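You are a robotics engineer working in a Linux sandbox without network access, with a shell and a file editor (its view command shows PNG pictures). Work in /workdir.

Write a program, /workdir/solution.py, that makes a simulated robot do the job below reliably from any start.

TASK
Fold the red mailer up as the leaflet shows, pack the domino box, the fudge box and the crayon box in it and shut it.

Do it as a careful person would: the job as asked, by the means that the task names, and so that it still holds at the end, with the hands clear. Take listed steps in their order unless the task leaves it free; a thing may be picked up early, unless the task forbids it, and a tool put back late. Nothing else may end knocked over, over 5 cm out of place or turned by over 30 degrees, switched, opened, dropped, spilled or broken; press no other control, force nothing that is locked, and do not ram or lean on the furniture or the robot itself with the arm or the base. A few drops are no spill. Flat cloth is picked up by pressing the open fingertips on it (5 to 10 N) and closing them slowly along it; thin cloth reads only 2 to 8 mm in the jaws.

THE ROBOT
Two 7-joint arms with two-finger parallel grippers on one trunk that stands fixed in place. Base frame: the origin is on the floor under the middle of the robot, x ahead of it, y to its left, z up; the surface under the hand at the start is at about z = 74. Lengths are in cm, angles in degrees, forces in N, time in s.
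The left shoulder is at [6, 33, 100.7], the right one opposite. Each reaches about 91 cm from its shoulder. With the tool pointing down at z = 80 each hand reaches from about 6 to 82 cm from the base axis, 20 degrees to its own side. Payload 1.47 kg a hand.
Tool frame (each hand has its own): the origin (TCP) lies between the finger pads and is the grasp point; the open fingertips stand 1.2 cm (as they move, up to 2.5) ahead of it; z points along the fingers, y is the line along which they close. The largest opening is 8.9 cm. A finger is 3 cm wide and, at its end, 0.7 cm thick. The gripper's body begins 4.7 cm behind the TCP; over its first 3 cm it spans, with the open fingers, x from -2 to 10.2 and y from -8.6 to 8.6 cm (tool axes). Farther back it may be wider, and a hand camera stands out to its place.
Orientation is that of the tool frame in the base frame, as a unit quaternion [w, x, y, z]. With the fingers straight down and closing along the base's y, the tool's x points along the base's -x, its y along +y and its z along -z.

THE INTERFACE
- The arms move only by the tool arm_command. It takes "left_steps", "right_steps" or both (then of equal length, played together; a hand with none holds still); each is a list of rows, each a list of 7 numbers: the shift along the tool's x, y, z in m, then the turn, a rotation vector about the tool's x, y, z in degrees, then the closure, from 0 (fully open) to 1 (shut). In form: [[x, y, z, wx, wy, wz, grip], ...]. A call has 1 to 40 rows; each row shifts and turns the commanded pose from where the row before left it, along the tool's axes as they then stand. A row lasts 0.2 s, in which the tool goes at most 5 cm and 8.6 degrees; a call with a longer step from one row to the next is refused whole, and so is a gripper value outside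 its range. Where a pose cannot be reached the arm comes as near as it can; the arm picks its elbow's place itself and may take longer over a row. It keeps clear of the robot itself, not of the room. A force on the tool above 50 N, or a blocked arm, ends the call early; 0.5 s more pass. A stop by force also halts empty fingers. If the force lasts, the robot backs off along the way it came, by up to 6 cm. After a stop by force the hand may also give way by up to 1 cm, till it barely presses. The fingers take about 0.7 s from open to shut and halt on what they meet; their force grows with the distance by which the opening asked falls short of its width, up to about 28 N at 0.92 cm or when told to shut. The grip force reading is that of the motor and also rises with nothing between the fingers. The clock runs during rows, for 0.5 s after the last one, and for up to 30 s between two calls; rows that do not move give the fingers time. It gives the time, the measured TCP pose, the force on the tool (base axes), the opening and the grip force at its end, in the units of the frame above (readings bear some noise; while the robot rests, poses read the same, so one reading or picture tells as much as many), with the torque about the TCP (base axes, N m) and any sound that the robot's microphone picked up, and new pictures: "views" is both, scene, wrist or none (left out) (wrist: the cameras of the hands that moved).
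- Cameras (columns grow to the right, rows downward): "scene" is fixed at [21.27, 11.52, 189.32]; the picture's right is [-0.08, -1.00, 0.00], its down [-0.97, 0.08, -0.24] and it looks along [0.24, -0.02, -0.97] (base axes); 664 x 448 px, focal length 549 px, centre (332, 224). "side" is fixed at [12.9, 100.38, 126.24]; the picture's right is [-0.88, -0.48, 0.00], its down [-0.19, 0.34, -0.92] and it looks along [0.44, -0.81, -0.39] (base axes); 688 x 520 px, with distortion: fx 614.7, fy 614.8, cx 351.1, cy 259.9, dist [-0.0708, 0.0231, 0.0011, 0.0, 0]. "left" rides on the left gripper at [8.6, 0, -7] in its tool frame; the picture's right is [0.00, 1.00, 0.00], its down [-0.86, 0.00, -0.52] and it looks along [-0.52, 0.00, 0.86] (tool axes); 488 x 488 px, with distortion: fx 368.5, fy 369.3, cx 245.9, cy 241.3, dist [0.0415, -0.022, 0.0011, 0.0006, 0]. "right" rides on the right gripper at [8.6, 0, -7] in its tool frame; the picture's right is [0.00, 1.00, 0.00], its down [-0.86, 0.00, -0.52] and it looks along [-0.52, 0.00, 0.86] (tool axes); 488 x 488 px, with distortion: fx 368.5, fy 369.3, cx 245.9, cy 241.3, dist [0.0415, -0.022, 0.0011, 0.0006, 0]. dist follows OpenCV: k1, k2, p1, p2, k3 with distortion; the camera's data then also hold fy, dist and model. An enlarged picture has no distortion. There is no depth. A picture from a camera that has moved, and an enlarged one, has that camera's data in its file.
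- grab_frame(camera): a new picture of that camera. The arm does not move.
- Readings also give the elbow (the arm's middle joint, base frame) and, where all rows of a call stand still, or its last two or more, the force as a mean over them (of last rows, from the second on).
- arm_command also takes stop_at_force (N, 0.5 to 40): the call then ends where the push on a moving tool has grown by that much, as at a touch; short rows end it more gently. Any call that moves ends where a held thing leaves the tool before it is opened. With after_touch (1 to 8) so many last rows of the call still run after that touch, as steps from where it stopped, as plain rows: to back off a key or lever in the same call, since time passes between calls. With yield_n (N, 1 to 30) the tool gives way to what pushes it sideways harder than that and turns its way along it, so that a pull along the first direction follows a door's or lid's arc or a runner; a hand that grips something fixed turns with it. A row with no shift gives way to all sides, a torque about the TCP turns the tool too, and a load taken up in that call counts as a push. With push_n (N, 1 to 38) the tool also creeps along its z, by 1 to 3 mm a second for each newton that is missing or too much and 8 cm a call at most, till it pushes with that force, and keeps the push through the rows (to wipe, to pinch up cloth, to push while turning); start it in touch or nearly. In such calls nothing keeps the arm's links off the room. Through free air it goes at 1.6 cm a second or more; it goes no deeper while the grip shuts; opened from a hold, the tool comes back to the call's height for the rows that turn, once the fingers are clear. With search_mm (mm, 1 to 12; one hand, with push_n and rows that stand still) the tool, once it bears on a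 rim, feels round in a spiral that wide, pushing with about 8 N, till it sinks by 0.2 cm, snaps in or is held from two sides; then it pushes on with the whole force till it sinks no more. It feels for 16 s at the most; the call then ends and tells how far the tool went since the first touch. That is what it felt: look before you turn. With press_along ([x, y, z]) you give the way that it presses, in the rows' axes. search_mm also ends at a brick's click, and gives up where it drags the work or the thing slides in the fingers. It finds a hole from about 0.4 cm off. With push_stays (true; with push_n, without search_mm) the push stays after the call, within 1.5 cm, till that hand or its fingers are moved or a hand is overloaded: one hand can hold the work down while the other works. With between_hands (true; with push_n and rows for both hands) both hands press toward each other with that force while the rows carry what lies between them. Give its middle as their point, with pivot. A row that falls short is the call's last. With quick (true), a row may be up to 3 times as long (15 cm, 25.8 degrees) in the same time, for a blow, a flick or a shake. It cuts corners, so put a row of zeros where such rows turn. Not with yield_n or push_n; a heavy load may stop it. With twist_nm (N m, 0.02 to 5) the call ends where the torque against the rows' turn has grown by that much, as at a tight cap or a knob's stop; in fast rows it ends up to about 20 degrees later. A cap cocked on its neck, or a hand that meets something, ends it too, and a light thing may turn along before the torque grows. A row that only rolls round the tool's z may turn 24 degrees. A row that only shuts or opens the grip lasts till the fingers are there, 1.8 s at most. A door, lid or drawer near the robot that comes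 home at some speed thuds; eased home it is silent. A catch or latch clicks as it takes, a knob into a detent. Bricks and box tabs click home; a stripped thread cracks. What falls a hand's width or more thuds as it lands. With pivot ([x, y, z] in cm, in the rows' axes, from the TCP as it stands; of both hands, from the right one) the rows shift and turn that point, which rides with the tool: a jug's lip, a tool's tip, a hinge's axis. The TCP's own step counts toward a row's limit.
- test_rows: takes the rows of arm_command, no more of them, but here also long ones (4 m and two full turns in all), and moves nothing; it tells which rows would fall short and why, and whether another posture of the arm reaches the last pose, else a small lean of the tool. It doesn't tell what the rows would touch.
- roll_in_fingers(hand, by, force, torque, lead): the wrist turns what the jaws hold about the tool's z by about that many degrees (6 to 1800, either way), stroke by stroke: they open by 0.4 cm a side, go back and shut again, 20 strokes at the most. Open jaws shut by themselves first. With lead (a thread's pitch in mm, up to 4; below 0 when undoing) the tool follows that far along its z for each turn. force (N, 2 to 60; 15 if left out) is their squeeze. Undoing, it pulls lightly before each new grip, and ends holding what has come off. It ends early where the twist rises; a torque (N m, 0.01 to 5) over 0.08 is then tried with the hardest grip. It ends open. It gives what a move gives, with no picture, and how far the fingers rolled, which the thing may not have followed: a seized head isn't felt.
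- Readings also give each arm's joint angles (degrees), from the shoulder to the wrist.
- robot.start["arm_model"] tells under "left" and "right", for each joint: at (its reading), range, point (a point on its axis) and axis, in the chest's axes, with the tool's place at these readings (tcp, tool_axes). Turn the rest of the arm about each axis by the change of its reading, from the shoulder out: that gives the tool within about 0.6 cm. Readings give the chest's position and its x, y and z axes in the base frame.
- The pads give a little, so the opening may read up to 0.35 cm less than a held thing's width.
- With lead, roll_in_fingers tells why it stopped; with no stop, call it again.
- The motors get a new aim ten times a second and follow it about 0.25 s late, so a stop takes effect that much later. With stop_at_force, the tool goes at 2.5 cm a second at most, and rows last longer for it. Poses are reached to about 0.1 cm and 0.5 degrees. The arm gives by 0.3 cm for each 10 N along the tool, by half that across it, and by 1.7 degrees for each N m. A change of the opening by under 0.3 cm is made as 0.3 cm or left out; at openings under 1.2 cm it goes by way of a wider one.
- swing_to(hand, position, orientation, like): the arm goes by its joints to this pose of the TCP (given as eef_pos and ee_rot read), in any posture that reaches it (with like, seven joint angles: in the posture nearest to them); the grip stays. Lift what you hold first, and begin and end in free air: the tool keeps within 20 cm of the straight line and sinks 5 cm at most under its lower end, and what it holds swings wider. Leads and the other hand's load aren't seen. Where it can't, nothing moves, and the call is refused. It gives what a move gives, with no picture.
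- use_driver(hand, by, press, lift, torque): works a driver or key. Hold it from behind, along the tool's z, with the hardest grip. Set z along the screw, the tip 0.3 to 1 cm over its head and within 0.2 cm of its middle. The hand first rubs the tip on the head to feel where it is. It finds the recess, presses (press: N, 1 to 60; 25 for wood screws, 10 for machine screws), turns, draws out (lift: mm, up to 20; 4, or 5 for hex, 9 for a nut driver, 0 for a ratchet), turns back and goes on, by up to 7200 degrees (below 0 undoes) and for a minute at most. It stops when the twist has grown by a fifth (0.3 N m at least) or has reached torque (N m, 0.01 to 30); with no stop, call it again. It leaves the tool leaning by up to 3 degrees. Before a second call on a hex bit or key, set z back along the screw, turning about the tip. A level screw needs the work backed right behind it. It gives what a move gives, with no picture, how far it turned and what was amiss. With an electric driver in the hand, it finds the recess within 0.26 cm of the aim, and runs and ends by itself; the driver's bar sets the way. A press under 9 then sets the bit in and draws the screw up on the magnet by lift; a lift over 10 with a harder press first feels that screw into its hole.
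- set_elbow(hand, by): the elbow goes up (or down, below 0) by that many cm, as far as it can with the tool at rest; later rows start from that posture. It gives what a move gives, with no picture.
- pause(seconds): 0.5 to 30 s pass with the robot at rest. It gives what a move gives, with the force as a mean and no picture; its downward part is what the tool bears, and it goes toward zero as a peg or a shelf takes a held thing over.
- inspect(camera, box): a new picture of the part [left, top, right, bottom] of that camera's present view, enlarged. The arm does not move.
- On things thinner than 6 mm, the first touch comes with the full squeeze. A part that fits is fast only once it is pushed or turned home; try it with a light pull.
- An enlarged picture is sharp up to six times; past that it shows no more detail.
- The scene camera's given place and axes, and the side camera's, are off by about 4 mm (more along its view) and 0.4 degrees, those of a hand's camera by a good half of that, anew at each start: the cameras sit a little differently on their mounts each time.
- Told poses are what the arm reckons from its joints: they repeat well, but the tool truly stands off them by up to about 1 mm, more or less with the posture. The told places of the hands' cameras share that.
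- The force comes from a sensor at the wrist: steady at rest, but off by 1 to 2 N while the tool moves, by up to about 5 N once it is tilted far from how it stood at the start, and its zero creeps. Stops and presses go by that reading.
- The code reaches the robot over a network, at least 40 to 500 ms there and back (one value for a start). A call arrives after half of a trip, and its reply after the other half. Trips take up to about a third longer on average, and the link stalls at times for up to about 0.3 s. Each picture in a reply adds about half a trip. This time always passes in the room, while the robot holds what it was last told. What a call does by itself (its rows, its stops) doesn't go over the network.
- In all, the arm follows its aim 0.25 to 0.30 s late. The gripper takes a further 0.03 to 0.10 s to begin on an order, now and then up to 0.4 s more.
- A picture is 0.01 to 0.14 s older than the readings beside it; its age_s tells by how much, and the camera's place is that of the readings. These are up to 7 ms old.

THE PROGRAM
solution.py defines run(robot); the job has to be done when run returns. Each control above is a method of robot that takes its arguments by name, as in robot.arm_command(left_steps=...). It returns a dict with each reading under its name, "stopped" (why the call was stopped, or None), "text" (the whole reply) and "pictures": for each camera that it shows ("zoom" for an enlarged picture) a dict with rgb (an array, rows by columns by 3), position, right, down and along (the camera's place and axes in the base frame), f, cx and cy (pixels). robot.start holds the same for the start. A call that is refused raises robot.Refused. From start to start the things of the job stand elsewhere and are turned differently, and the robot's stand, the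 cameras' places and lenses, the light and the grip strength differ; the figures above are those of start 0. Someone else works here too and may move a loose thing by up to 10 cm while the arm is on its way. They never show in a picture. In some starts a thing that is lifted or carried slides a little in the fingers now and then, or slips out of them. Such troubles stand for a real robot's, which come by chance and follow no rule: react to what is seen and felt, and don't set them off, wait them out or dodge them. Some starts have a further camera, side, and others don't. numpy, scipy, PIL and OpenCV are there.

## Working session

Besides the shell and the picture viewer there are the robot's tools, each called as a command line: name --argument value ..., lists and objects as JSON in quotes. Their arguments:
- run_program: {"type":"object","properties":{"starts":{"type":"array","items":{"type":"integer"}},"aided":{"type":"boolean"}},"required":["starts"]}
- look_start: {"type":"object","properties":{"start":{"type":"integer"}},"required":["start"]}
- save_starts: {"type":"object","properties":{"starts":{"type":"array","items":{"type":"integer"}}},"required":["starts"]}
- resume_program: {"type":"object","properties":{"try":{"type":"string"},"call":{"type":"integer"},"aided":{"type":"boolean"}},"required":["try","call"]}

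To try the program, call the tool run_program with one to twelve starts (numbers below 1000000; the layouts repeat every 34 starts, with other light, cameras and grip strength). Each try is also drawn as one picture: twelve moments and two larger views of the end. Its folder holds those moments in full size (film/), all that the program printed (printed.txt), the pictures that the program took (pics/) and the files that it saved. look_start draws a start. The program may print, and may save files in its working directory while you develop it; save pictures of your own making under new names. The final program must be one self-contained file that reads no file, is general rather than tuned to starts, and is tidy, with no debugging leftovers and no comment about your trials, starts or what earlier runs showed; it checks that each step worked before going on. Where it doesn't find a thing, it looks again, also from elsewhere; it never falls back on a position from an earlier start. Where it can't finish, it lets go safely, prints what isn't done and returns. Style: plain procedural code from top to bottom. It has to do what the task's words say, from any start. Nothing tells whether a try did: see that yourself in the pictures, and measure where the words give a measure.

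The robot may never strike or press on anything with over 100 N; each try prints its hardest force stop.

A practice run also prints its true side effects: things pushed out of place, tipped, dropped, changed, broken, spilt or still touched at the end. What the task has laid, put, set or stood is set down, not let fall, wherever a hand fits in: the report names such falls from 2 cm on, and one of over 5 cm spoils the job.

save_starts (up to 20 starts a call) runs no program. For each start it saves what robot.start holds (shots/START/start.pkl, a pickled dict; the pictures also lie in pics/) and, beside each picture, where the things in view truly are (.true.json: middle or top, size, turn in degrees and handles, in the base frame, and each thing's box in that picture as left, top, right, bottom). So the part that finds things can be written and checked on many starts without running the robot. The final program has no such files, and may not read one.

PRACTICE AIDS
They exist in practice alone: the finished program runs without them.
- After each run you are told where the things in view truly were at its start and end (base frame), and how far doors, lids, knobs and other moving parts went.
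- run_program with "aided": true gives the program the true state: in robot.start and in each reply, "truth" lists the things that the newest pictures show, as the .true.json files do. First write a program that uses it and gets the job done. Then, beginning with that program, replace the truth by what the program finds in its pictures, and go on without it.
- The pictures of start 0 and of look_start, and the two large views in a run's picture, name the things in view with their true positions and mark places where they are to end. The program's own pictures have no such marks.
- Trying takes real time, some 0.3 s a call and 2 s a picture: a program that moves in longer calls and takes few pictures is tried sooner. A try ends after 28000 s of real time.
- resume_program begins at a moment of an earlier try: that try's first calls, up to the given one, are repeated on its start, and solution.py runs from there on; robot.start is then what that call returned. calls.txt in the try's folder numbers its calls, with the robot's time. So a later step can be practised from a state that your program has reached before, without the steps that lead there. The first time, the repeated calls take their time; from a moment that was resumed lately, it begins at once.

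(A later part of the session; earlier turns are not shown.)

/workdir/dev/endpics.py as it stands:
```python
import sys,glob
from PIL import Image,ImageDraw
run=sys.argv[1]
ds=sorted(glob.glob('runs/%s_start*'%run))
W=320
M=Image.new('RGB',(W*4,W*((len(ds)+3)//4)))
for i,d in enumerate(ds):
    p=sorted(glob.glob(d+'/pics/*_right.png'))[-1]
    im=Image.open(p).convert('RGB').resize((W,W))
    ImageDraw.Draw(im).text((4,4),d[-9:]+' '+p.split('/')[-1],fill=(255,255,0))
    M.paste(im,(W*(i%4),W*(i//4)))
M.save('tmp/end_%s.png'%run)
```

View /workdir/tmp/end_101.png

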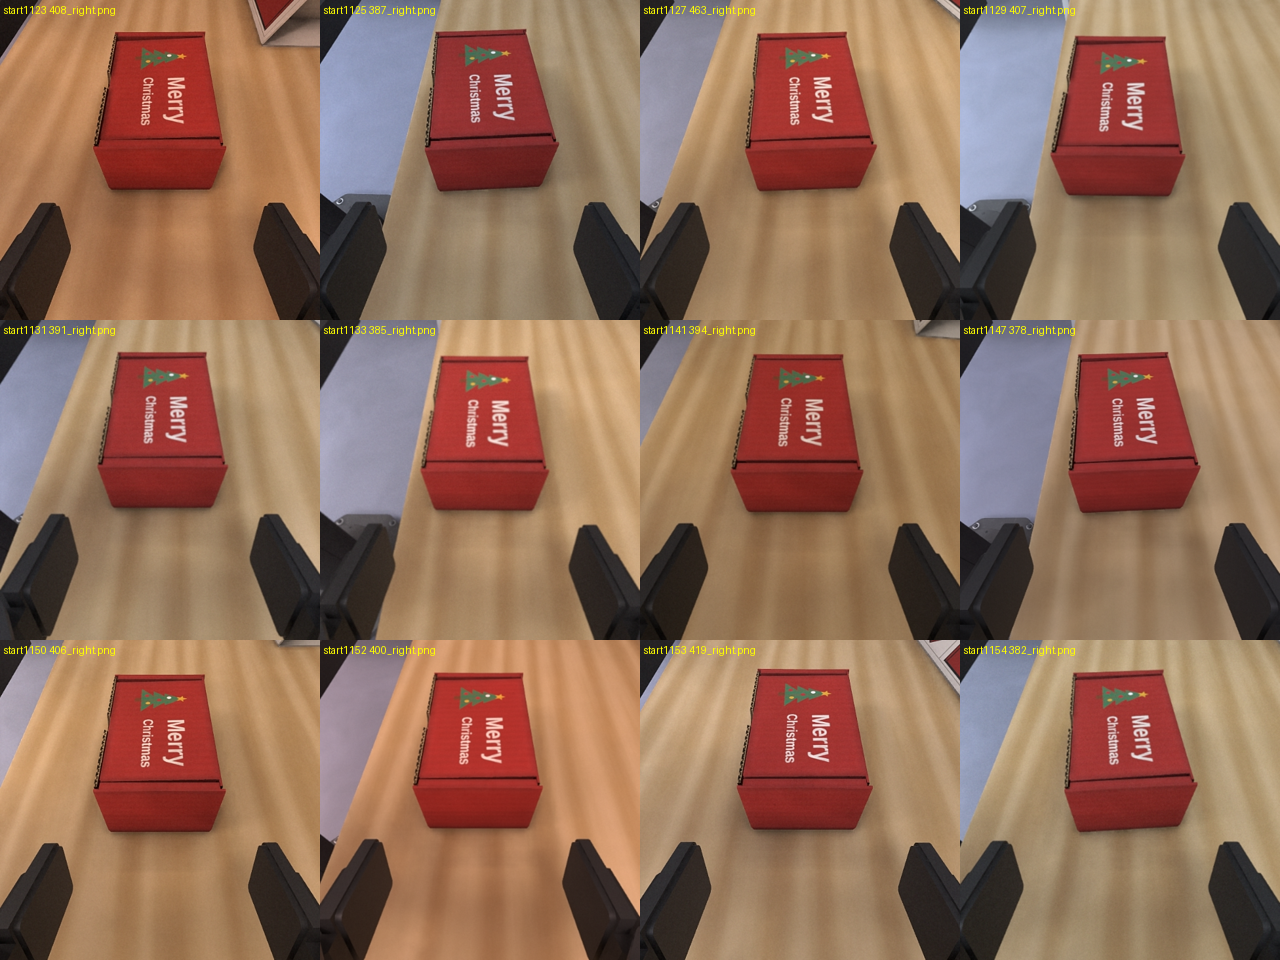

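run_program --starts '[34013,34015,34017,34021,34023,34027,34029,34033,68002,68006,68022,68026]'

```text
start 34013: the program ran to its end; ended at 753 s after 344 calls; force stops 0; side effects: none; picture: runs/102_start34013/film.png
truly, at the start (base frame, cm): red mailer middle [56.1, 0.2, 74.1], turned -109.0 degrees; domino box middle [55.6, -29.8, 74.8], turned -137.0 degrees; red mailer inside top [56.5, 0.0, 74.3], turned -109.0 degrees; fudge box middle [79.4, 24.9, 74.8], turned 32.0 degrees; crayon box middle [80.9, -35.3, 74.8], turned 108.0 degrees; red mailer front wall middle [47.8, 3.1, 74.1], turned to -0.0 degrees (shut 90.0, open 0.0); red mailer left front ear middle [51.3, 12.7, 74.1], turned to -0.0 degrees (shut 90.0, open 0.0); red mailer right inner wall middle [49.5, -18.6, 74.1], turned to 0.0 degrees (shut 90.0, open 0.0); red mailer right wall top middle [50.8, -14.9, 74.1], turned to 0.0 degrees (shut 90.0, open 0.0); red mailer right front ear middle [44.5, -6.7, 74.1], turned to -0.0 degrees (shut 90.0, open 0.0); red mailer right outer wall middle [52.1, -11.2, 74.1], turned to -0.0 degrees (shut 90.0, open 0.0); red mailer left outer wall middle [60.0, 11.5, 74.1], turned to -0.0 degrees (shut 90.0, open 0.0); red mailer left wall top middle [61.4, 15.3, 74.1], turned to 0.0 degrees (shut 90.0, open 0.0); red mailer right back ear middle [60.9, -12.4, 74.1], turned to 0.0 degrees (shut 90.0, open 0.0); red mailer left inner wall middle [62.6, 18.9, 74.1], turned to 0.0 degrees (shut 90.0, open 0.0); red mailer back wall middle [64.4, -2.7, 74.1], turned to -0.0 degrees (shut 90.0, open 0.0)
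truly, at the end (base frame, cm): red mailer middle [53.6, -1.1, 74.1], turned -85.0 degrees; domino box middle [53.4, -0.9, 75.1], turned -86.0 degrees; red mailer inside top [54.0, -1.1, 74.3], turned -85.0 degrees; fudge box middle [53.6, -1.1, 76.7], turned -85.0 degrees; crayon box middle [53.6, -1.0, 78.3], turned -85.0 degrees
truly, parts that move: red mailer front wall turns from 90 (shut) to 0 (open) degrees: -0 at the start, -0 to 90.3 on the way, 89.4 at the end; red mailer left front ear turns from 90 (shut) to 0 (open) degrees: -0 at the start, -0.3 to 172 on the way, 89.5 at the end; red mailer right inner wall turns from 90 (shut) to 0 (open) degrees: 0 at the start, 0 to 109.9 on the way, 88 at the end; red mailer right wall top turns from 90 (shut) to 0 (open) degrees: 0 at the start, 0 to 98.6 on the way, 91.5 at the end; red mailer right front ear turns from 90 (shut) to 0 (open) degrees: -0 at the start, -0.3 to 172 on the way, 89.5 at the end; red mailer right outer wall turns from 90 (shut) to 0 (open) degrees: -0 at the start, -0 to 90.3 on the way, 89.6 at the end; red mailer left outer wall turns from 90 (shut) to 0 (open) degrees: -0 at the start, -0.1 to 90.3 on the way, 89.6 at the end; red mailer left wall top turns from 90 (shut) to 0 (open) degrees: 0 at the start, 0 to 99.2 on the way, 89.8 at the end
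The mailer is folded, packed and shut.

start 34015: the program ran to its end; ended at 790 s after 382 calls; force stops 0; side effects: none; picture: runs/102_start34015/film.png
truly, at the start (base frame, cm): red mailer middle [52.6, 2.0, 74.1], turned -29.0 degrees; domino box middle [38.2, -16.3, 74.8], turned 74.0 degrees; red mailer inside top [52.8, 2.4, 74.3], turned -29.0 degrees; fudge box middle [41.4, 55.0, 74.8], turned 73.0 degrees; crayon box middle [60.8, -27.5, 74.8], turned -121.0 degrees; red mailer left lid wing middle [52.4, 22.0, 74.1], turned to 0.0 degrees (shut 90.0, open 0.0); red mailer tuck flap middle [65.1, 24.5, 74.1], turned to -0.0 degrees (shut 90.0, open 0.0); red mailer front wall middle [48.4, -5.6, 74.1], turned to 0.0 degrees (shut 90.0, open 0.0); red mailer lid middle [61.1, 17.3, 74.1], turned to -0.0 degrees (shut 90.0, open 0.0); leaflet middle [80.4, 39.9, 87.3], turned -85.0 degrees; red mailer left front ear middle [39.5, -0.5, 74.1], turned to -0.0 degrees (shut 90.0, open 0.0); red mailer right front ear middle [57.4, -10.5, 74.1], turned to -0.0 degrees (shut 90.0, open 0.0); red mailer left back ear middle [47.9, 14.6, 74.1], turned to 0.0 degrees (shut 90.0, open 0.0); red mailer back wall middle [56.9, 9.7, 74.1], turned to -0.0 degrees (shut 90.0, open 0.0); red mailer left outer wall middle [42.1, 7.9, 74.1], turned to -0.0 degrees (shut 90.0, open 0.0); red mailer right outer wall middle [63.1, -3.8, 74.1], turned to -0.0 degrees (shut 90.0, open 0.0)
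truly, at the end (base frame, cm): red mailer middle [45.7, -1.5, 74.1], turned -95.0 degrees; domino box middle [45.2, -1.5, 75.1], turned 86.0 degrees; red mailer inside top [46.1, -1.5, 74.3], turned -95.0 degrees; fudge box middle [45.3, -1.1, 76.7], turned 84.0 degrees; crayon box middle [45.3, -1.4, 78.3], turned -96.0 degrees
truly, parts that move: red mailer left lid wing turns from 90 (shut) to 0 (open) degrees: 0 at the start, 0 to 172 on the way, 93.8 at the end; red mailer tuck flap turns from 90 (shut) to 0 (open) degrees: -0 at the start, -2.6 to 110.6 on the way, 89.8 at the end; red mailer front wall turns from 90 (shut) to 0 (open) degrees: 0 at the start, -0.3 to 90.7 on the way, 89.3 at the end; red mailer lid turns from 90 (shut) to 0 (open) degrees: -0 at the start, -81.1 to 89.9 on the way, 89.9 at the end; red mailer left front ear turns from 90 (shut) to 0 (open) degrees: -0 at the start, -0.4 to 172 on the way, 89.5 at the end; red mailer right front ear turns from 90 (shut) to 0 (open) degrees: -0 at the start, -0.4 to 172 on the way, 89.5 at the end; red mailer left back ear turns from 90 (shut) to 0 (open) degrees: 0 at the start, -1.4 to 164.4 on the way, 89.5 at the end; red mailer back wall turns from 90 (shut) to 0 (open) degrees: -0 at the start, -0 to 91.3 on the way, 91 at the end
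The mailer is folded, packed and shut.

start 34017: the program ran to its end; ended at 876 s after 359 calls; force stops 0; side effects: none; picture: runs/102_start34017/film.png
truly, at the start (base frame, cm): red mailer middle [44.8, 6.5, 74.1], turned 143.0 degrees; domino box middle [49.3, -34.3, 74.8], turned 4.0 degrees; red mailer inside top [44.5, 6.1, 74.3], turned 143.0 degrees; fudge box middle [64.6, 32.4, 74.8], turned -178.0 degrees; crayon box middle [70.6, -18.6, 74.8], turned -96.0 degrees; red mailer right front ear middle [41.7, 19.5, 74.1], turned to -0.0 degrees (shut 90.0, open 0.0); red mailer front wall middle [50.0, 13.5, 74.1], turned to -0.0 degrees (shut 90.0, open 0.0); red mailer right outer wall middle [35.1, 13.6, 74.1], turned to -0.0 degrees (shut 90.0, open 0.0); red mailer left lid wing middle [42.3, -13.4, 74.1], turned to 0.0 degrees (shut 90.0, open 0.0); red mailer right wall top middle [31.9, 16.0, 74.1], turned to -0.0 degrees (shut 90.0, open 0.0); red mailer left back ear middle [47.8, -6.6, 74.1], turned to 0.0 degrees (shut 90.0, open 0.0); red mailer right inner wall middle [28.8, 18.3, 74.1], turned to -0.0 degrees (shut 90.0, open 0.0); red mailer right back ear middle [31.4, 5.7, 74.1], turned to 0.0 degrees (shut 90.0, open 0.0); red mailer left inner wall middle [60.7, -5.4, 74.1], turned to 0.0 degrees (shut 90.0, open 0.0); red mailer back wall middle [39.5, -0.6, 74.1], turned to -0.0 degrees (shut 90.0, open 0.0); red mailer left front ear middle [58.2, 7.3, 74.1], turned to -0.0 degrees (shut 90.0, open 0.0)
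truly, at the end (base frame, cm): red mailer middle [49.1, -1.8, 74.1], turned -90.0 degrees; domino box middle [49.0, -1.5, 75.1], turned 91.0 degrees; red mailer inside top [49.5, -1.8, 74.3], turned -90.0 degrees; fudge box middle [49.2, -1.8, 76.7], turned 90.0 degrees; crayon box middle [49.2, -1.3, 78.3], turned -90.0 degrees
truly, parts that move: red mailer right front ear turns from 90 (shut) to 0 (open) degrees: -0 at the start, -0.2 to 172 on the way, 89.5 at the end; red mailer front wall turns from 90 (shut) to 0 (open) degrees: -0 at the start, -0 to 91.4 on the way, 89.4 at the end; red mailer right outer wall turns from 90 (shut) to 0 (open) degrees: -0 at the start, -0 to 90.3 on the way, 89.6 at the end; red mailer left lid wing turns from 90 (shut) to 0 (open) degrees: 0 at the start, 0 to 172 on the way, 95 at the end; red mailer right wall top turns from 90 (shut) to 0 (open) degrees: -0 at the start, -0 to 95.2 on the way, 87.5 at the end; red mailer left back ear turns from 90 (shut) to 0 (open) degrees: 0 at the start, -1.3 to 165.7 on the way, 89.5 at the end; red mailer right inner wall turns from 90 (shut) to 0 (open) degrees: -0 at the start, -0 to 108.9 on the way, 91.9 at the end; red mailer right back ear turns from 90 (shut) to 0 (open) degrees: 0 at the start, -1.1 to 165.6 on the way, 89.5 at the end
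The mailer is folded, packed and shut.

start 34021: the program ran to its end; ended at 743 s after 328 calls; force stops 0; side effects: none; picture: runs/102_start34021/film.png
truly, at the start (base frame, cm): red mailer middle [63.8, 19.0, 74.1], turned 179.0 degrees; domino box middle [44.3, -15.4, 74.8], turned -47.0 degrees; red mailer inside top [63.8, 18.6, 74.3], turned 179.0 degrees; fudge box middle [65.7, 45.0, 74.8], turned -3.0 degrees; crayon box middle [68.4, -24.0, 74.8], turned -154.0 degrees; red mailer right lid wing middle [53.7, 1.8, 74.1], turned to 0.0 degrees (shut 90.0, open 0.0); red mailer tuck flap middle [63.4, -6.7, 74.1], turned to -0.0 degrees (shut 90.0, open 0.0); red mailer lid middle [63.6, 1.5, 74.1], turned to -0.0 degrees (shut 90.0, open 0.0); red mailer right front ear middle [53.7, 27.8, 74.1], turned to -0.0 degrees (shut 90.0, open 0.0); red mailer right back ear middle [53.4, 10.5, 74.1], turned to 0.0 degrees (shut 90.0, open 0.0); red mailer right inner wall middle [43.9, 19.2, 74.1], turned to 0.0 degrees (shut 90.0, open 0.0); red mailer right wall top middle [47.8, 19.2, 74.1], turned to 0.0 degrees (shut 90.0, open 0.0); red mailer right outer wall middle [51.8, 19.1, 74.1], turned to -0.0 degrees (shut 90.0, open 0.0); red mailer back wall middle [63.7, 10.1, 74.1], turned to -0.0 degrees (shut 90.0, open 0.0); red mailer front wall middle [63.9, 27.7, 74.1], turned to 0.0 degrees (shut 90.0, open 0.0); red mailer left lid wing middle [73.4, 1.5, 74.1], turned to 0.0 degrees (shut 90.0, open 0.0)
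truly, at the end (base frame, cm): red mailer middle [48.1, -1.1, 74.1], turned -90.0 degrees; domino box middle [48.0, -1.1, 75.1], turned 90.0 degrees; red mailer inside top [48.5, -1.1, 74.3], turned -90.0 degrees; fudge box middle [48.2, -0.9, 76.7], turned -90.0 degrees; crayon box middle [48.2, -1.1, 78.3], turned -91.0 degrees
truly, parts that move: red mailer right lid wing turns from 90 (shut) to 0 (open) degrees: 0 at the start, 0 to 172 on the way, 91.8 at the end; red mailer tuck flap turns from 90 (shut) to 0 (open) degrees: -0 at the start, -0.1 to 122.7 on the way, 88.5 at the end; red mailer lid turns from 90 (shut) to 0 (open) degrees: -0 at the start, -79.9 to 91.2 on the way, 91.1 at the end; red mailer right front ear turns from 90 (shut) to 0 (open) degrees: -0 at the start, -0.5 to 172 on the way, 89.5 at the end; red mailer right back ear turns from 90 (shut) to 0 (open) degrees: 0 at the start, -1.2 to 165 on the way, 89.5 at the end; red mailer right inner wall turns from 90 (shut) to 0 (open) degrees: 0 at the start, 0 to 110.7 on the way, 91.4 at the end; red mailer right wall top turns from 90 (shut) to 0 (open) degrees: 0 at the start, 0 to 98.8 on the way, 88.1 at the end; red mailer right outer wall turns from 90 (shut) to 0 (open) degrees: -0 at the start, -0 to 90.4 on the way, 89.6 at the end
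The mailer is folded, packed and shut.

start 34023: the program ran to its end; ended at 727 s after 331 calls; force stops 0; side effects: none; picture: runs/102_start34023/film.png
truly, at the start (base frame, cm): red mailer middle [39.7, 28.9, 74.1], turned -95.0 degrees; domino box middle [46.4, -7.3, 74.8], turned -95.0 degrees; red mailer inside top [40.1, 28.9, 74.3], turned -95.0 degrees; fudge box middle [62.4, 52.5, 74.8], turned -55.0 degrees; crayon box middle [53.7, 4.3, 74.8], turned -4.0 degrees; red mailer right inner wall middle [38.2, 9.1, 74.1], turned to 0.0 degrees (shut 90.0, open 0.0); red mailer left outer wall middle [40.7, 40.9, 74.1], turned to -0.0 degrees (shut 90.0, open 0.0); red mailer left front ear middle [31.9, 39.9, 74.1], turned to -0.0 degrees (shut 90.0, open 0.0); red mailer left wall top middle [41.0, 44.9, 74.1], turned to 0.0 degrees (shut 90.0, open 0.0); red mailer right wall top middle [38.5, 13.0, 74.1], turned to 0.0 degrees (shut 90.0, open 0.0); red mailer front wall middle [31.0, 29.6, 74.1], turned to -0.0 degrees (shut 90.0, open 0.0); red mailer left back ear middle [49.2, 38.5, 74.1], turned to 0.0 degrees (shut 90.0, open 0.0); red mailer left inner wall middle [41.3, 48.8, 74.1], turned to 0.0 degrees (shut 90.0, open 0.0); red mailer back wall middle [48.5, 28.2, 74.1], turned to -0.0 degrees (shut 90.0, open 0.0); red mailer right back ear middle [47.5, 18.0, 74.1], turned to 0.0 degrees (shut 90.0, open 0.0); red mailer right outer wall middle [38.8, 17.0, 74.1], turned to -0.0 degrees (shut 90.0, open 0.0)
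truly, at the end (base frame, cm): red mailer middle [48.2, -1.1, 74.1], turned -89.0 degrees; domino box middle [48.3, -1.0, 75.1], turned -90.0 degrees; red mailer inside top [48.6, -1.1, 74.3], turned -89.0 degrees; fudge box middle [48.3, -1.2, 76.7], turned -89.0 degrees; crayon box middle [48.3, -1.0, 78.3], turned -89.0 degrees
truly, parts that move: red mailer right inner wall turns from 90 (shut) to 0 (open) degrees: 0 at the start, 0 to 110.3 on the way, 88.9 at the end; red mailer left outer wall turns from 90 (shut) to 0 (open) degrees: -0 at the start, -0.1 to 90.3 on the way, 89.6 at the end; red mailer left front ear turns from 90 (shut) to 0 (open) degrees: -0 at the start, -0.2 to 172 on the way, 89.5 at the end; red mailer left wall top turns from 90 (shut) to 0 (open) degrees: 0 at the start, 0 to 98.9 on the way, 91.4 at the end; red mailer right wall top turns from 90 (shut) to 0 (open) degrees: 0 at the start, 0 to 99.2 on the way, 90.5 at the end; red mailer front wall turns from 90 (shut) to 0 (open) degrees: -0 at the start, -0 to 90.5 on the way, 89.3 at the end; red mailer left back ear turns from 90 (shut) to 0 (open) degrees: 0 at the start, -1.2 to 165.7 on the way, 89.5 at the end; red mailer left inner wall turns from 90 (shut) to 0 (open) degrees: 0 at the start, -0.1 to 99.7 on the way, 88.1 at the end
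The mailer is folded, packed and shut.

start 34027: the program ran to its end; ended at 902 s after 364 calls; force stops 0; side effects: none; picture: runs/102_start34027/film.png
truly, at the start (base frame, cm): red mailer middle [55.9, 8.4, 74.1], turned -88.0 degrees; domino box middle [54.0, -32.3, 74.8], turned -5.0 degrees; red mailer inside top [56.3, 8.4, 74.3], turned -88.0 degrees; fudge box middle [66.6, 36.1, 74.8], turned -144.0 degrees; crayon box middle [71.4, -13.3, 74.8], turned -159.0 degrees; red mailer right front ear middle [47.5, -2.1, 74.1], turned to -0.0 degrees (shut 90.0, open 0.0); red mailer right inner wall middle [56.4, -11.5, 74.1], turned to 0.0 degrees (shut 90.0, open 0.0); red mailer right wall top middle [56.3, -7.6, 74.1], turned to 0.0 degrees (shut 90.0, open 0.0); red mailer right outer wall middle [56.2, -3.6, 74.1], turned to -0.0 degrees (shut 90.0, open 0.0); red mailer left front ear middle [46.9, 18.4, 74.1], turned to -0.0 degrees (shut 90.0, open 0.0); red mailer front wall middle [47.1, 8.1, 74.1], turned to 0.0 degrees (shut 90.0, open 0.0); red mailer left outer wall middle [55.5, 20.4, 74.1], turned to -0.0 degrees (shut 90.0, open 0.0); red mailer left wall top middle [55.4, 24.4, 74.1], turned to 0.0 degrees (shut 90.0, open 0.0); red mailer left inner wall middle [55.3, 28.2, 74.1], turned to 0.0 degrees (shut 90.0, open 0.0); red mailer right back ear middle [64.8, -1.7, 74.1], turned to 0.0 degrees (shut 90.0, open 0.0); red mailer left back ear middle [64.2, 18.9, 74.1], turned to 0.0 degrees (shut 90.0, open 0.0)
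truly, at the end (base frame, cm): red mailer middle [49.0, -1.8, 74.1], turned -86.0 degrees; domino box middle [49.0, -1.6, 75.1], turned 93.0 degrees; red mailer inside top [49.4, -1.8, 74.3], turned -86.0 degrees; fudge box middle [49.2, -1.8, 76.7], turned 94.0 degrees; crayon box middle [49.0, -1.7, 78.3], turned -86.0 degrees
truly, parts that move: red mailer right front ear turns from 90 (shut) to 0 (open) degrees: -0 at the start, -0.3 to 172 on the way, 89.5 at the end; red mailer right inner wall turns from 90 (shut) to 0 (open) degrees: 0 at the start, 0 to 110.2 on the way, 87.7 at the end; red mailer right wall top turns from 90 (shut) to 0 (open) degrees: 0 at the start, 0 to 99.1 on the way, 91.7 at the end; red mailer right outer wall turns from 90 (shut) to 0 (open) degrees: -0 at the start, -0 to 90.3 on the way, 89.6 at the end; red mailer left front ear turns from 90 (shut) to 0 (open) degrees: -0 at the start, -0.3 to 172 on the way, 89.5 at the end; red mailer front wall turns from 90 (shut) to 0 (open) degrees: 0 at the start, -0.1 to 91 on the way, 89.4 at the end; red mailer left outer wall turns from 90 (shut) to 0 (open) degrees: -0 at the start, -0.1 to 90.4 on the way, 89.6 at the end; red mailer left wall top turns from 90 (shut) to 0 (open) degrees: 0 at the start, 0 to 99 on the way, 89.8 at the end
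The mailer is folded, packed and shut.

start 34029: the program ran to its end; ended at 785 s after 361 calls; force stops 0; side effects: none; picture: runs/102_start34029/film.png
truly, at the start (base frame, cm): red mailer middle [41.2, 9.7, 74.1], turned -128.0 degrees; domino box middle [54.8, -26.0, 74.8], turned 39.0 degrees; red mailer inside top [41.5, 9.4, 74.3], turned -128.0 degrees; fudge box middle [50.6, 44.1, 74.8], turned 14.0 degrees; crayon box middle [80.1, -17.1, 74.8], turned 100.0 degrees; red mailer right lid wing middle [48.9, -8.8, 74.1], turned to 0.0 degrees (shut 90.0, open 0.0); red mailer left inner wall middle [53.4, 25.4, 74.1], turned to 0.0 degrees (shut 90.0, open 0.0); red mailer left wall top middle [51.0, 22.3, 74.1], turned to 0.0 degrees (shut 90.0, open 0.0); red mailer right back ear middle [41.8, -3.7, 74.1], turned to 0.0 degrees (shut 90.0, open 0.0); red mailer lid middle [55.0, -1.0, 74.1], turned to -0.0 degrees (shut 90.0, open 0.0); red mailer tuck flap middle [61.6, -6.1, 74.1], turned to -0.0 degrees (shut 90.0, open 0.0); red mailer left outer wall middle [48.6, 19.2, 74.1], turned to -0.0 degrees (shut 90.0, open 0.0); red mailer back wall middle [48.2, 4.3, 74.1], turned to -0.0 degrees (shut 90.0, open 0.0); red mailer left front ear middle [40.7, 23.1, 74.1], turned to -0.0 degrees (shut 90.0, open 0.0); red mailer right outer wall middle [33.9, 0.2, 74.1], turned to -0.0 degrees (shut 90.0, open 0.0); red mailer right wall top middle [31.4, -3.0, 74.1], turned to -0.0 degrees (shut 90.0, open 0.0)
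truly, at the end (base frame, cm): red mailer middle [49.4, -1.4, 74.1], turned -87.0 degrees; domino box middle [49.4, -1.3, 75.1], turned 91.0 degrees; red mailer inside top [49.8, -1.4, 74.3], turned -87.0 degrees; fudge box middle [49.4, -1.7, 76.7], turned -87.0 degrees; crayon box middle [49.5, -1.5, 78.3], turned 93.0 degrees
truly, parts that move: red mailer right lid wing turns from 90 (shut) to 0 (open) degrees: 0 at the start, 0 to 172 on the way, 93 at the end; red mailer left inner wall turns from 90 (shut) to 0 (open) degrees: 0 at the start, -0.1 to 101.9 on the way, 87.9 at the end; red mailer left wall top turns from 90 (shut) to 0 (open) degrees: 0 at the start, 0 to 99.2 on the way, 91.6 at the end; red mailer right back ear turns from 90 (shut) to 0 (open) degrees: 0 at the start, -0.9 to 168 on the way, 89.5 at the end; red mailer lid turns from 90 (shut) to 0 (open) degrees: -0 at the start, -78.4 to 91.3 on the way, 91.2 at the end; red mailer tuck flap turns from 90 (shut) to 0 (open) degrees: -0 at the start, -0 to 121.8 on the way, 88.4 at the end; red mailer left outer wall turns from 90 (shut) to 0 (open) degrees: -0 at the start, -0 to 90.3 on the way, 89.6 at the end; red mailer back wall turns from 90 (shut) to 0 (open) degrees: -0 at the start, -0 to 90.9 on the way, 90.9 at the end
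The mailer is folded, packed and shut.

start 34033: the program ran to its end; ended at 740 s after 341 calls; force stops 0; side effects: none; picture: runs/102_start34033/film.png
truly, at the start (base frame, cm): red mailer middle [57.4, 0.6, 74.1], turned -100.0 degrees; domino box middle [57.2, -42.0, 74.8], turned 13.0 degrees; red mailer inside top [57.8, 0.5, 74.3], turned -100.0 degrees; fudge box middle [55.8, 38.5, 74.8], turned 2.0 degrees; crayon box middle [39.4, -21.8, 74.8], turned -23.0 degrees; red mailer right inner wall middle [53.9, -19.0, 74.1], turned to 0.0 degrees (shut 90.0, open 0.0); red mailer left front ear middle [50.7, 12.2, 74.1], turned to -0.0 degrees (shut 90.0, open 0.0); red mailer right wall top middle [54.6, -15.2, 74.1], turned to 0.0 degrees (shut 90.0, open 0.0); red mailer right front ear middle [47.1, -8.0, 74.1], turned to -0.0 degrees (shut 90.0, open 0.0); red mailer front wall middle [48.8, 2.1, 74.1], turned to 0.0 degrees (shut 90.0, open 0.0); red mailer right outer wall middle [55.3, -11.3, 74.1], turned to -0.0 degrees (shut 90.0, open 0.0); red mailer left outer wall middle [59.5, 12.4, 74.1], turned to -0.0 degrees (shut 90.0, open 0.0); red mailer left wall top middle [60.2, 16.3, 74.1], turned to 0.0 degrees (shut 90.0, open 0.0); red mailer left inner wall middle [60.9, 20.1, 74.1], turned to 0.0 degrees (shut 90.0, open 0.0); red mailer right back ear middle [64.1, -11.1, 74.1], turned to 0.0 degrees (shut 90.0, open 0.0)
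truly, at the end (base frame, cm): red mailer middle [48.6, -0.7, 74.1], turned -90.0 degrees; domino box middle [48.5, -0.6, 75.1], turned 90.0 degrees; red mailer inside top [49.0, -0.7, 74.3], turned -90.0 degrees; fudge box middle [48.5, -0.8, 76.7], turned -89.0 degrees; crayon box middle [48.6, -0.4, 78.3], turned 90.0 degrees
truly, parts that move: red mailer right inner wall turns from 90 (shut) to 0 (open) degrees: 0 at the start, 0 to 109.9 on the way, 87.7 at the end; red mailer left front ear turns from 90 (shut) to 0 (open) degrees: -0 at the start, -0.5 to 172 on the way, 89.5 at the end; red mailer right wall top turns from 90 (shut) to 0 (open) degrees: 0 at the start, 0 to 99.2 on the way, 91.7 at the end; red mailer right front ear turns from 90 (shut) to 0 (open) degrees: -0 at the start, -0.5 to 172 on the way, 89.5 at the end; red mailer front wall turns from 90 (shut) to 0 (open) degrees: 0 at the start, 0 to 90.7 on the way, 89.4 at the end; red mailer right outer wall turns from 90 (shut) to 0 (open) degrees: -0 at the start, -0 to 90.3 on the way, 89.6 at the end; red mailer left outer wall turns from 90 (shut) to 0 (open) degrees: -0 at the start, -0.1 to 90.3 on the way, 89.6 at the end; red mailer left wall top turns from 90 (shut) to 0 (open) degrees: 0 at the start, 0 to 99.1 on the way, 90.7 at the end
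The mailer is folded, packed and shut.

start 68002: the program ran to its end; ended at 856 s after 345 calls; force stops 0; side effects: none; picture: runs/102_start68002/film.png
truly, at the start (base frame, cm): red mailer middle [53.3, 13.0, 74.1], turned -112.0 degrees; domino box middle [47.2, -19.8, 74.8], turned 16.0 degrees; red mailer inside top [53.7, 12.9, 74.3], turned -112.0 degrees; fudge box middle [73.8, 30.6, 74.8], turned -146.0 degrees; crayon box middle [75.1, -21.8, 74.8], turned -13.0 degrees; red mailer right inner wall middle [45.7, -5.3, 74.1], turned to 0.0 degrees (shut 90.0, open 0.0); red mailer right wall top middle [47.2, -1.7, 74.1], turned to 0.0 degrees (shut 90.0, open 0.0); red mailer right outer wall middle [48.7, 1.9, 74.1], turned to -0.0 degrees (shut 90.0, open 0.0); red mailer right back ear middle [57.4, 0.2, 74.1], turned to 0.0 degrees (shut 90.0, open 0.0); red mailer left front ear middle [49.2, 25.8, 74.1], turned to -0.0 degrees (shut 90.0, open 0.0); red mailer right front ear middle [41.4, 6.8, 74.1], turned to -0.0 degrees (shut 90.0, open 0.0); red mailer front wall middle [45.2, 16.4, 74.1], turned to -0.0 degrees (shut 90.0, open 0.0); red mailer left outer wall middle [57.9, 24.1, 74.1], turned to -0.0 degrees (shut 90.0, open 0.0); red mailer right lid wing middle [65.5, -2.7, 74.1], turned to 0.0 degrees (shut 90.0, open 0.0); red mailer left wall top middle [59.4, 27.8, 74.1], turned to 0.0 degrees (shut 90.0, open 0.0); red mailer left inner wall middle [60.9, 31.4, 74.1], turned to 0.0 degrees (shut 90.0, open 0.0)
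truly, at the end (base frame, cm): red mailer middle [49.5, -0.5, 74.1], turned -85.0 degrees; domino box middle [49.5, -0.7, 75.1], turned 95.0 degrees; red mailer inside top [49.9, -0.4, 74.3], turned -85.0 degrees; fudge box middle [49.6, -0.5, 76.7], turned 95.0 degrees; crayon box middle [49.5, -0.6, 78.3], turned 96.0 degrees
truly, parts that move: red mailer right inner wall turns from 90 (shut) to 0 (open) degrees: 0 at the start, 0 to 99.3 on the way, 91.7 at the end; red mailer right wall top turns from 90 (shut) to 0 (open) degrees: 0 at the start, 0 to 99.1 on the way, 87.7 at the end; red mailer right outer wall turns from 90 (shut) to 0 (open) degrees: -0 at the start, -0 to 90.3 on the way, 89.6 at the end; red mailer right back ear turns from 90 (shut) to 0 (open) degrees: 0 at the start, -1.1 to 166.4 on the way, 89.5 at the end; red mailer left front ear turns from 90 (shut) to 0 (open) degrees: -0 at the start, -0.4 to 172 on the way, 89.5 at the end; red mailer right front ear turns from 90 (shut) to 0 (open) degrees: -0 at the start, -0.4 to 172 on the way, 89.5 at the end; red mailer front wall turns from 90 (shut) to 0 (open) degrees: -0 at the start, -0 to 90.2 on the way, 89.4 at the end; red mailer left outer wall turns from 90 (shut) to 0 (open) degrees: -0 at the start, -0.1 to 90.3 on the way, 89.6 at the end
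The mailer is folded, packed and shut.

start 68006: the program ran to its end; ended at 859 s after 378 calls; force stops 0; side effects: none; picture: runs/102_start68006/film.png
truly, at the start (base frame, cm): red mailer middle [47.5, 8.1, 74.1], turned -173.0 degrees; domino box middle [37.3, -28.5, 74.8], turned 163.0 degrees; red mailer inside top [47.5, 7.7, 74.3], turned -173.0 degrees; fudge box middle [63.0, 40.0, 74.8], turned -162.0 degrees; crayon box middle [70.6, -17.3, 74.8], turned 61.0 degrees; red mailer front wall middle [46.4, 16.8, 74.1], turned to 0.0 degrees (shut 90.0, open 0.0); red mailer right front ear middle [36.2, 15.5, 74.1], turned to -0.0 degrees (shut 90.0, open 0.0); red mailer right outer wall middle [35.5, 6.7, 74.1], turned to -0.0 degrees (shut 90.0, open 0.0); red mailer left front ear middle [56.6, 17.9, 74.1], turned to -0.0 degrees (shut 90.0, open 0.0); red mailer right wall top middle [31.6, 6.2, 74.1], turned to -0.0 degrees (shut 90.0, open 0.0); red mailer left outer wall middle [59.4, 9.5, 74.1], turned to -0.0 degrees (shut 90.0, open 0.0); red mailer back wall middle [48.5, -0.7, 74.1], turned to -0.0 degrees (shut 90.0, open 0.0); red mailer right inner wall middle [27.7, 5.8, 74.1], turned to -0.0 degrees (shut 90.0, open 0.0); red mailer right back ear middle [38.3, -1.7, 74.1], turned to 0.0 degrees (shut 90.0, open 0.0); red mailer right lid wing middle [39.7, -10.3, 74.1], turned to 0.0 degrees (shut 90.0, open 0.0); red mailer tuck flap middle [50.5, -17.5, 74.1], turned to -0.0 degrees (shut 90.0, open 0.0)
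truly, at the end (base frame, cm): red mailer middle [47.7, -2.1, 74.1], turned -91.0 degrees; domino box middle [47.5, -2.0, 75.1], turned -92.0 degrees; red mailer inside top [48.1, -2.2, 74.3], turned -91.0 degrees; fudge box middle [47.8, -2.5, 76.7], turned 88.0 degrees; crayon box middle [47.7, -2.1, 78.3], turned 89.0 degrees
truly, parts that move: red mailer front wall turns from 90 (shut) to 0 (open) degrees: 0 at the start, 0 to 90.4 on the way, 89.4 at the end; red mailer right front ear turns from 90 (shut) to 0 (open) degrees: -0 at the start, -0.4 to 172 on the way, 89.5 at the end; red mailer right outer wall turns from 90 (shut) to 0 (open) degrees: -0 at the start, -0 to 90.3 on the way, 89.6 at the end; red mailer left front ear turns from 90 (shut) to 0 (open) degrees: -0 at the start, -0.4 to 172 on the way, 89.6 at the end; red mailer right wall top turns from 90 (shut) to 0 (open) degrees: -0 at the start, -0 to 99 on the way, 91.7 at the end; red mailer left outer wall turns from 90 (shut) to 0 (open) degrees: -0 at the start, -0.1 to 90.3 on the way, 89.6 at the end; red mailer back wall turns from 90 (shut) to 0 (open) degrees: -0 at the start, -0 to 90.9 on the way, 90.9 at the end; red mailer right inner wall turns from 90 (shut) to 0 (open) degrees: -0 at the start, -0 to 109.1 on the way, 87.7 at the end
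The mailer is folded, packed and shut.

start 68022: the program ran to its end; ended at 949 s after 433 calls; force stops 0; side effects: none; picture: runs/102_start68022/film.png
truly, at the start (base frame, cm): red mailer middle [46.1, 8.5, 74.1], turned 65.0 degrees; domino box middle [51.7, -21.9, 74.8], turned -55.0 degrees; red mailer inside top [45.7, 8.7, 74.3], turned 65.0 degrees; fudge box middle [53.7, 44.6, 74.8], turned -141.0 degrees; crayon box middle [68.7, -16.3, 74.8], turned 29.0 degrees; red mailer right inner wall middle [54.3, 26.6, 74.1], turned to 0.0 degrees (shut 90.0, open 0.0); red mailer right wall top middle [52.7, 23.1, 74.1], turned to 0.0 degrees (shut 90.0, open 0.0); red mailer right outer wall middle [51.1, 19.5, 74.1], turned to -0.0 degrees (shut 90.0, open 0.0); red mailer left inner wall middle [37.8, -9.5, 74.1], turned to 0.0 degrees (shut 90.0, open 0.0); red mailer right back ear middle [42.5, 21.5, 74.1], turned to 0.0 degrees (shut 90.0, open 0.0); leaflet middle [73.1, 46.5, 87.3], turned -92.0 degrees; red mailer left wall top middle [39.4, -6.0, 74.1], turned to 0.0 degrees (shut 90.0, open 0.0); red mailer left front ear middle [49.7, -4.4, 74.1], turned to -0.0 degrees (shut 90.0, open 0.0); red mailer right front ear middle [58.2, 14.3, 74.1], turned to -0.0 degrees (shut 90.0, open 0.0); red mailer left outer wall middle [41.1, -2.4, 74.1], turned to -0.0 degrees (shut 90.0, open 0.0); red mailer right lid wing middle [34.4, 24.7, 74.1], turned to 0.0 degrees (shut 90.0, open 0.0)
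truly, at the end (base frame, cm): red mailer middle [48.1, -1.2, 74.1], turned -90.0 degrees; domino box middle [47.9, -1.4, 75.1], turned 90.0 degrees; red mailer inside top [48.5, -1.2, 74.3], turned -90.0 degrees; fudge box middle [47.9, -1.3, 76.7], turned 90.0 degrees; crayon box middle [48.1, -1.4, 78.3], turned 90.0 degrees
truly, parts that move: red mailer right inner wall turns from 90 (shut) to 0 (open) degrees: 0 at the start, 0 to 110 on the way, 90.8 at the end; red mailer right wall top turns from 90 (shut) to 0 (open) degrees: 0 at the start, 0 to 98.6 on the way, 88.6 at the end; red mailer right outer wall turns from 90 (shut) to 0 (open) degrees: -0 at the start, -0 to 90.3 on the way, 89.6 at the end; red mailer left inner wall turns from 90 (shut) to 0 (open) degrees: 0 at the start, 0 to 108.6 on the way, 89.5 at the end; red mailer right back ear turns from 90 (shut) to 0 (open) degrees: 0 at the start, -1 to 165.5 on the way, 89.5 at the end; red mailer left wall top turns from 90 (shut) to 0 (open) degrees: 0 at the start, 0 to 99 on the way, 89.9 at the end; red mailer left front ear turns from 90 (shut) to 0 (open) degrees: -0 at the start, -0.5 to 172 on the way, 89.5 at the end; red mailer right front ear turns from 90 (shut) to 0 (open) degrees: -0 at the start, -0.5 to 172 on the way, 89.5 at the end
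The mailer is folded, packed and shut.

start 68026: the program ran to its end; ended at 910 s after 387 calls; force stops 0; side effects: none; picture: runs/102_start68026/film.png
truly, at the start (base frame, cm): red mailer middle [54.4, -9.6, 74.1], turned 23.0 degrees; domino box middle [54.4, -29.4, 74.8], turned -156.0 degrees; red mailer inside top [54.3, -9.3, 74.3], turned 23.0 degrees; fudge box middle [66.7, 45.6, 74.8], turned -49.0 degrees; crayon box middle [82.5, -10.0, 74.8], turned 14.0 degrees; red mailer left front ear middle [48.4, -21.6, 74.1], turned to -0.0 degrees (shut 90.0, open 0.0); red mailer front wall middle [57.9, -17.7, 74.1], turned to -0.0 degrees (shut 90.0, open 0.0); red mailer left outer wall middle [43.4, -14.3, 74.1], turned to -0.0 degrees (shut 90.0, open 0.0); red mailer right front ear middle [67.3, -13.6, 74.1], turned to -0.0 degrees (shut 90.0, open 0.0); red mailer left wall top middle [39.7, -15.9, 74.1], turned to -0.0 degrees (shut 90.0, open 0.0); red mailer left inner wall middle [36.2, -17.4, 74.1], turned to -0.0 degrees (shut 90.0, open 0.0); red mailer tuck flap middle [44.4, 14.0, 74.1], turned to -0.0 degrees (shut 90.0, open 0.0); red mailer lid middle [47.6, 6.4, 74.1], turned to -0.0 degrees (shut 90.0, open 0.0); red mailer right outer wall middle [65.5, -4.9, 74.1], turned to -0.0 degrees (shut 90.0, open 0.0); red mailer left back ear middle [41.6, -5.7, 74.1], turned to 0.0 degrees (shut 90.0, open 0.0); red mailer back wall middle [51.0, -1.5, 74.1], turned to -0.0 degrees (shut 90.0, open 0.0)
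truly, at the end (base frame, cm): red mailer middle [47.8, -1.2, 74.1], turned -91.0 degrees; domino box middle [47.5, -1.0, 75.1], turned -90.0 degrees; red mailer inside top [48.2, -1.2, 74.3], turned -91.0 degrees; fudge box middle [47.9, -1.1, 76.7], turned -91.0 degrees; crayon box middle [47.8, -1.0, 78.3], turned 89.0 degrees
truly, parts that move: red mailer left front ear turns from 90 (shut) to 0 (open) degrees: -0 at the start, -0.4 to 172 on the way, 89.5 at the end; red mailer front wall turns from 90 (shut) to 0 (open) degrees: -0 at the start, -0 to 90.6 on the way, 89.4 at the end; red mailer left outer wall turns from 90 (shut) to 0 (open) degrees: -0 at the start, -0.1 to 90.3 on the way, 89.6 at the end; red mailer right front ear turns from 90 (shut) to 0 (open) degrees: -0 at the start, -0.4 to 172 on the way, 89.5 at the end; red mailer left wall top turns from 90 (shut) to 0 (open) degrees: -0 at the start, -0 to 99.3 on the way, 92.5 at the end; red mailer left inner wall turns from 90 (shut) to 0 (open) degrees: -0 at the start, -0 to 99.5 on the way, 86.9 at the end; red mailer tuck flap turns from 90 (shut) to 0 (open) degrees: -0 at the start, -0.2 to 120.5 on the way, 89.4 at the end; red mailer lid turns from 90 (shut) to 0 (open) degrees: -0 at the start, -79.3 to 90.4 on the way, 90.3 at the end
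The mailer is folded, packed and shut.
```

```bash
cd /workdir; python3 dev/endpics.py 102; cmp solution.py bak/solution101.py && cmp solution.py runs/102_start68026/solution.py && echo same; grep -nE "open\(|truth|pickle|imwrite|DEV|_log|start [0-9]" solution.py; python3 -m pyflakes solution.py 2>&1 | head; cat runs/10[12]_*/printed.txt | sort | uniq -c
```

```text
same
python3.13: No module named pyflakes
     24 The mailer is folded, packed and shut.
```

View /workdir/tmp/end_102.png

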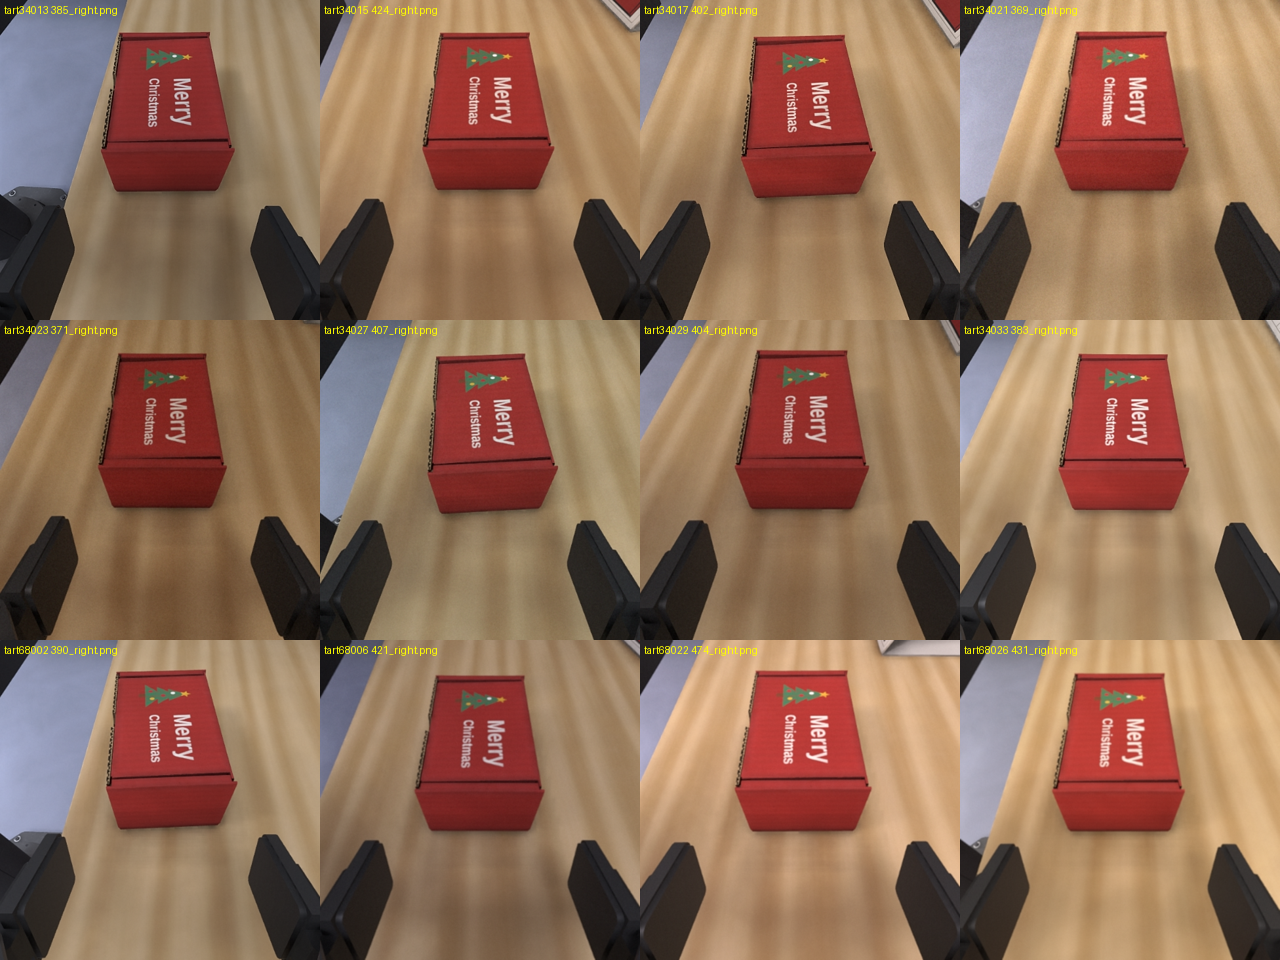

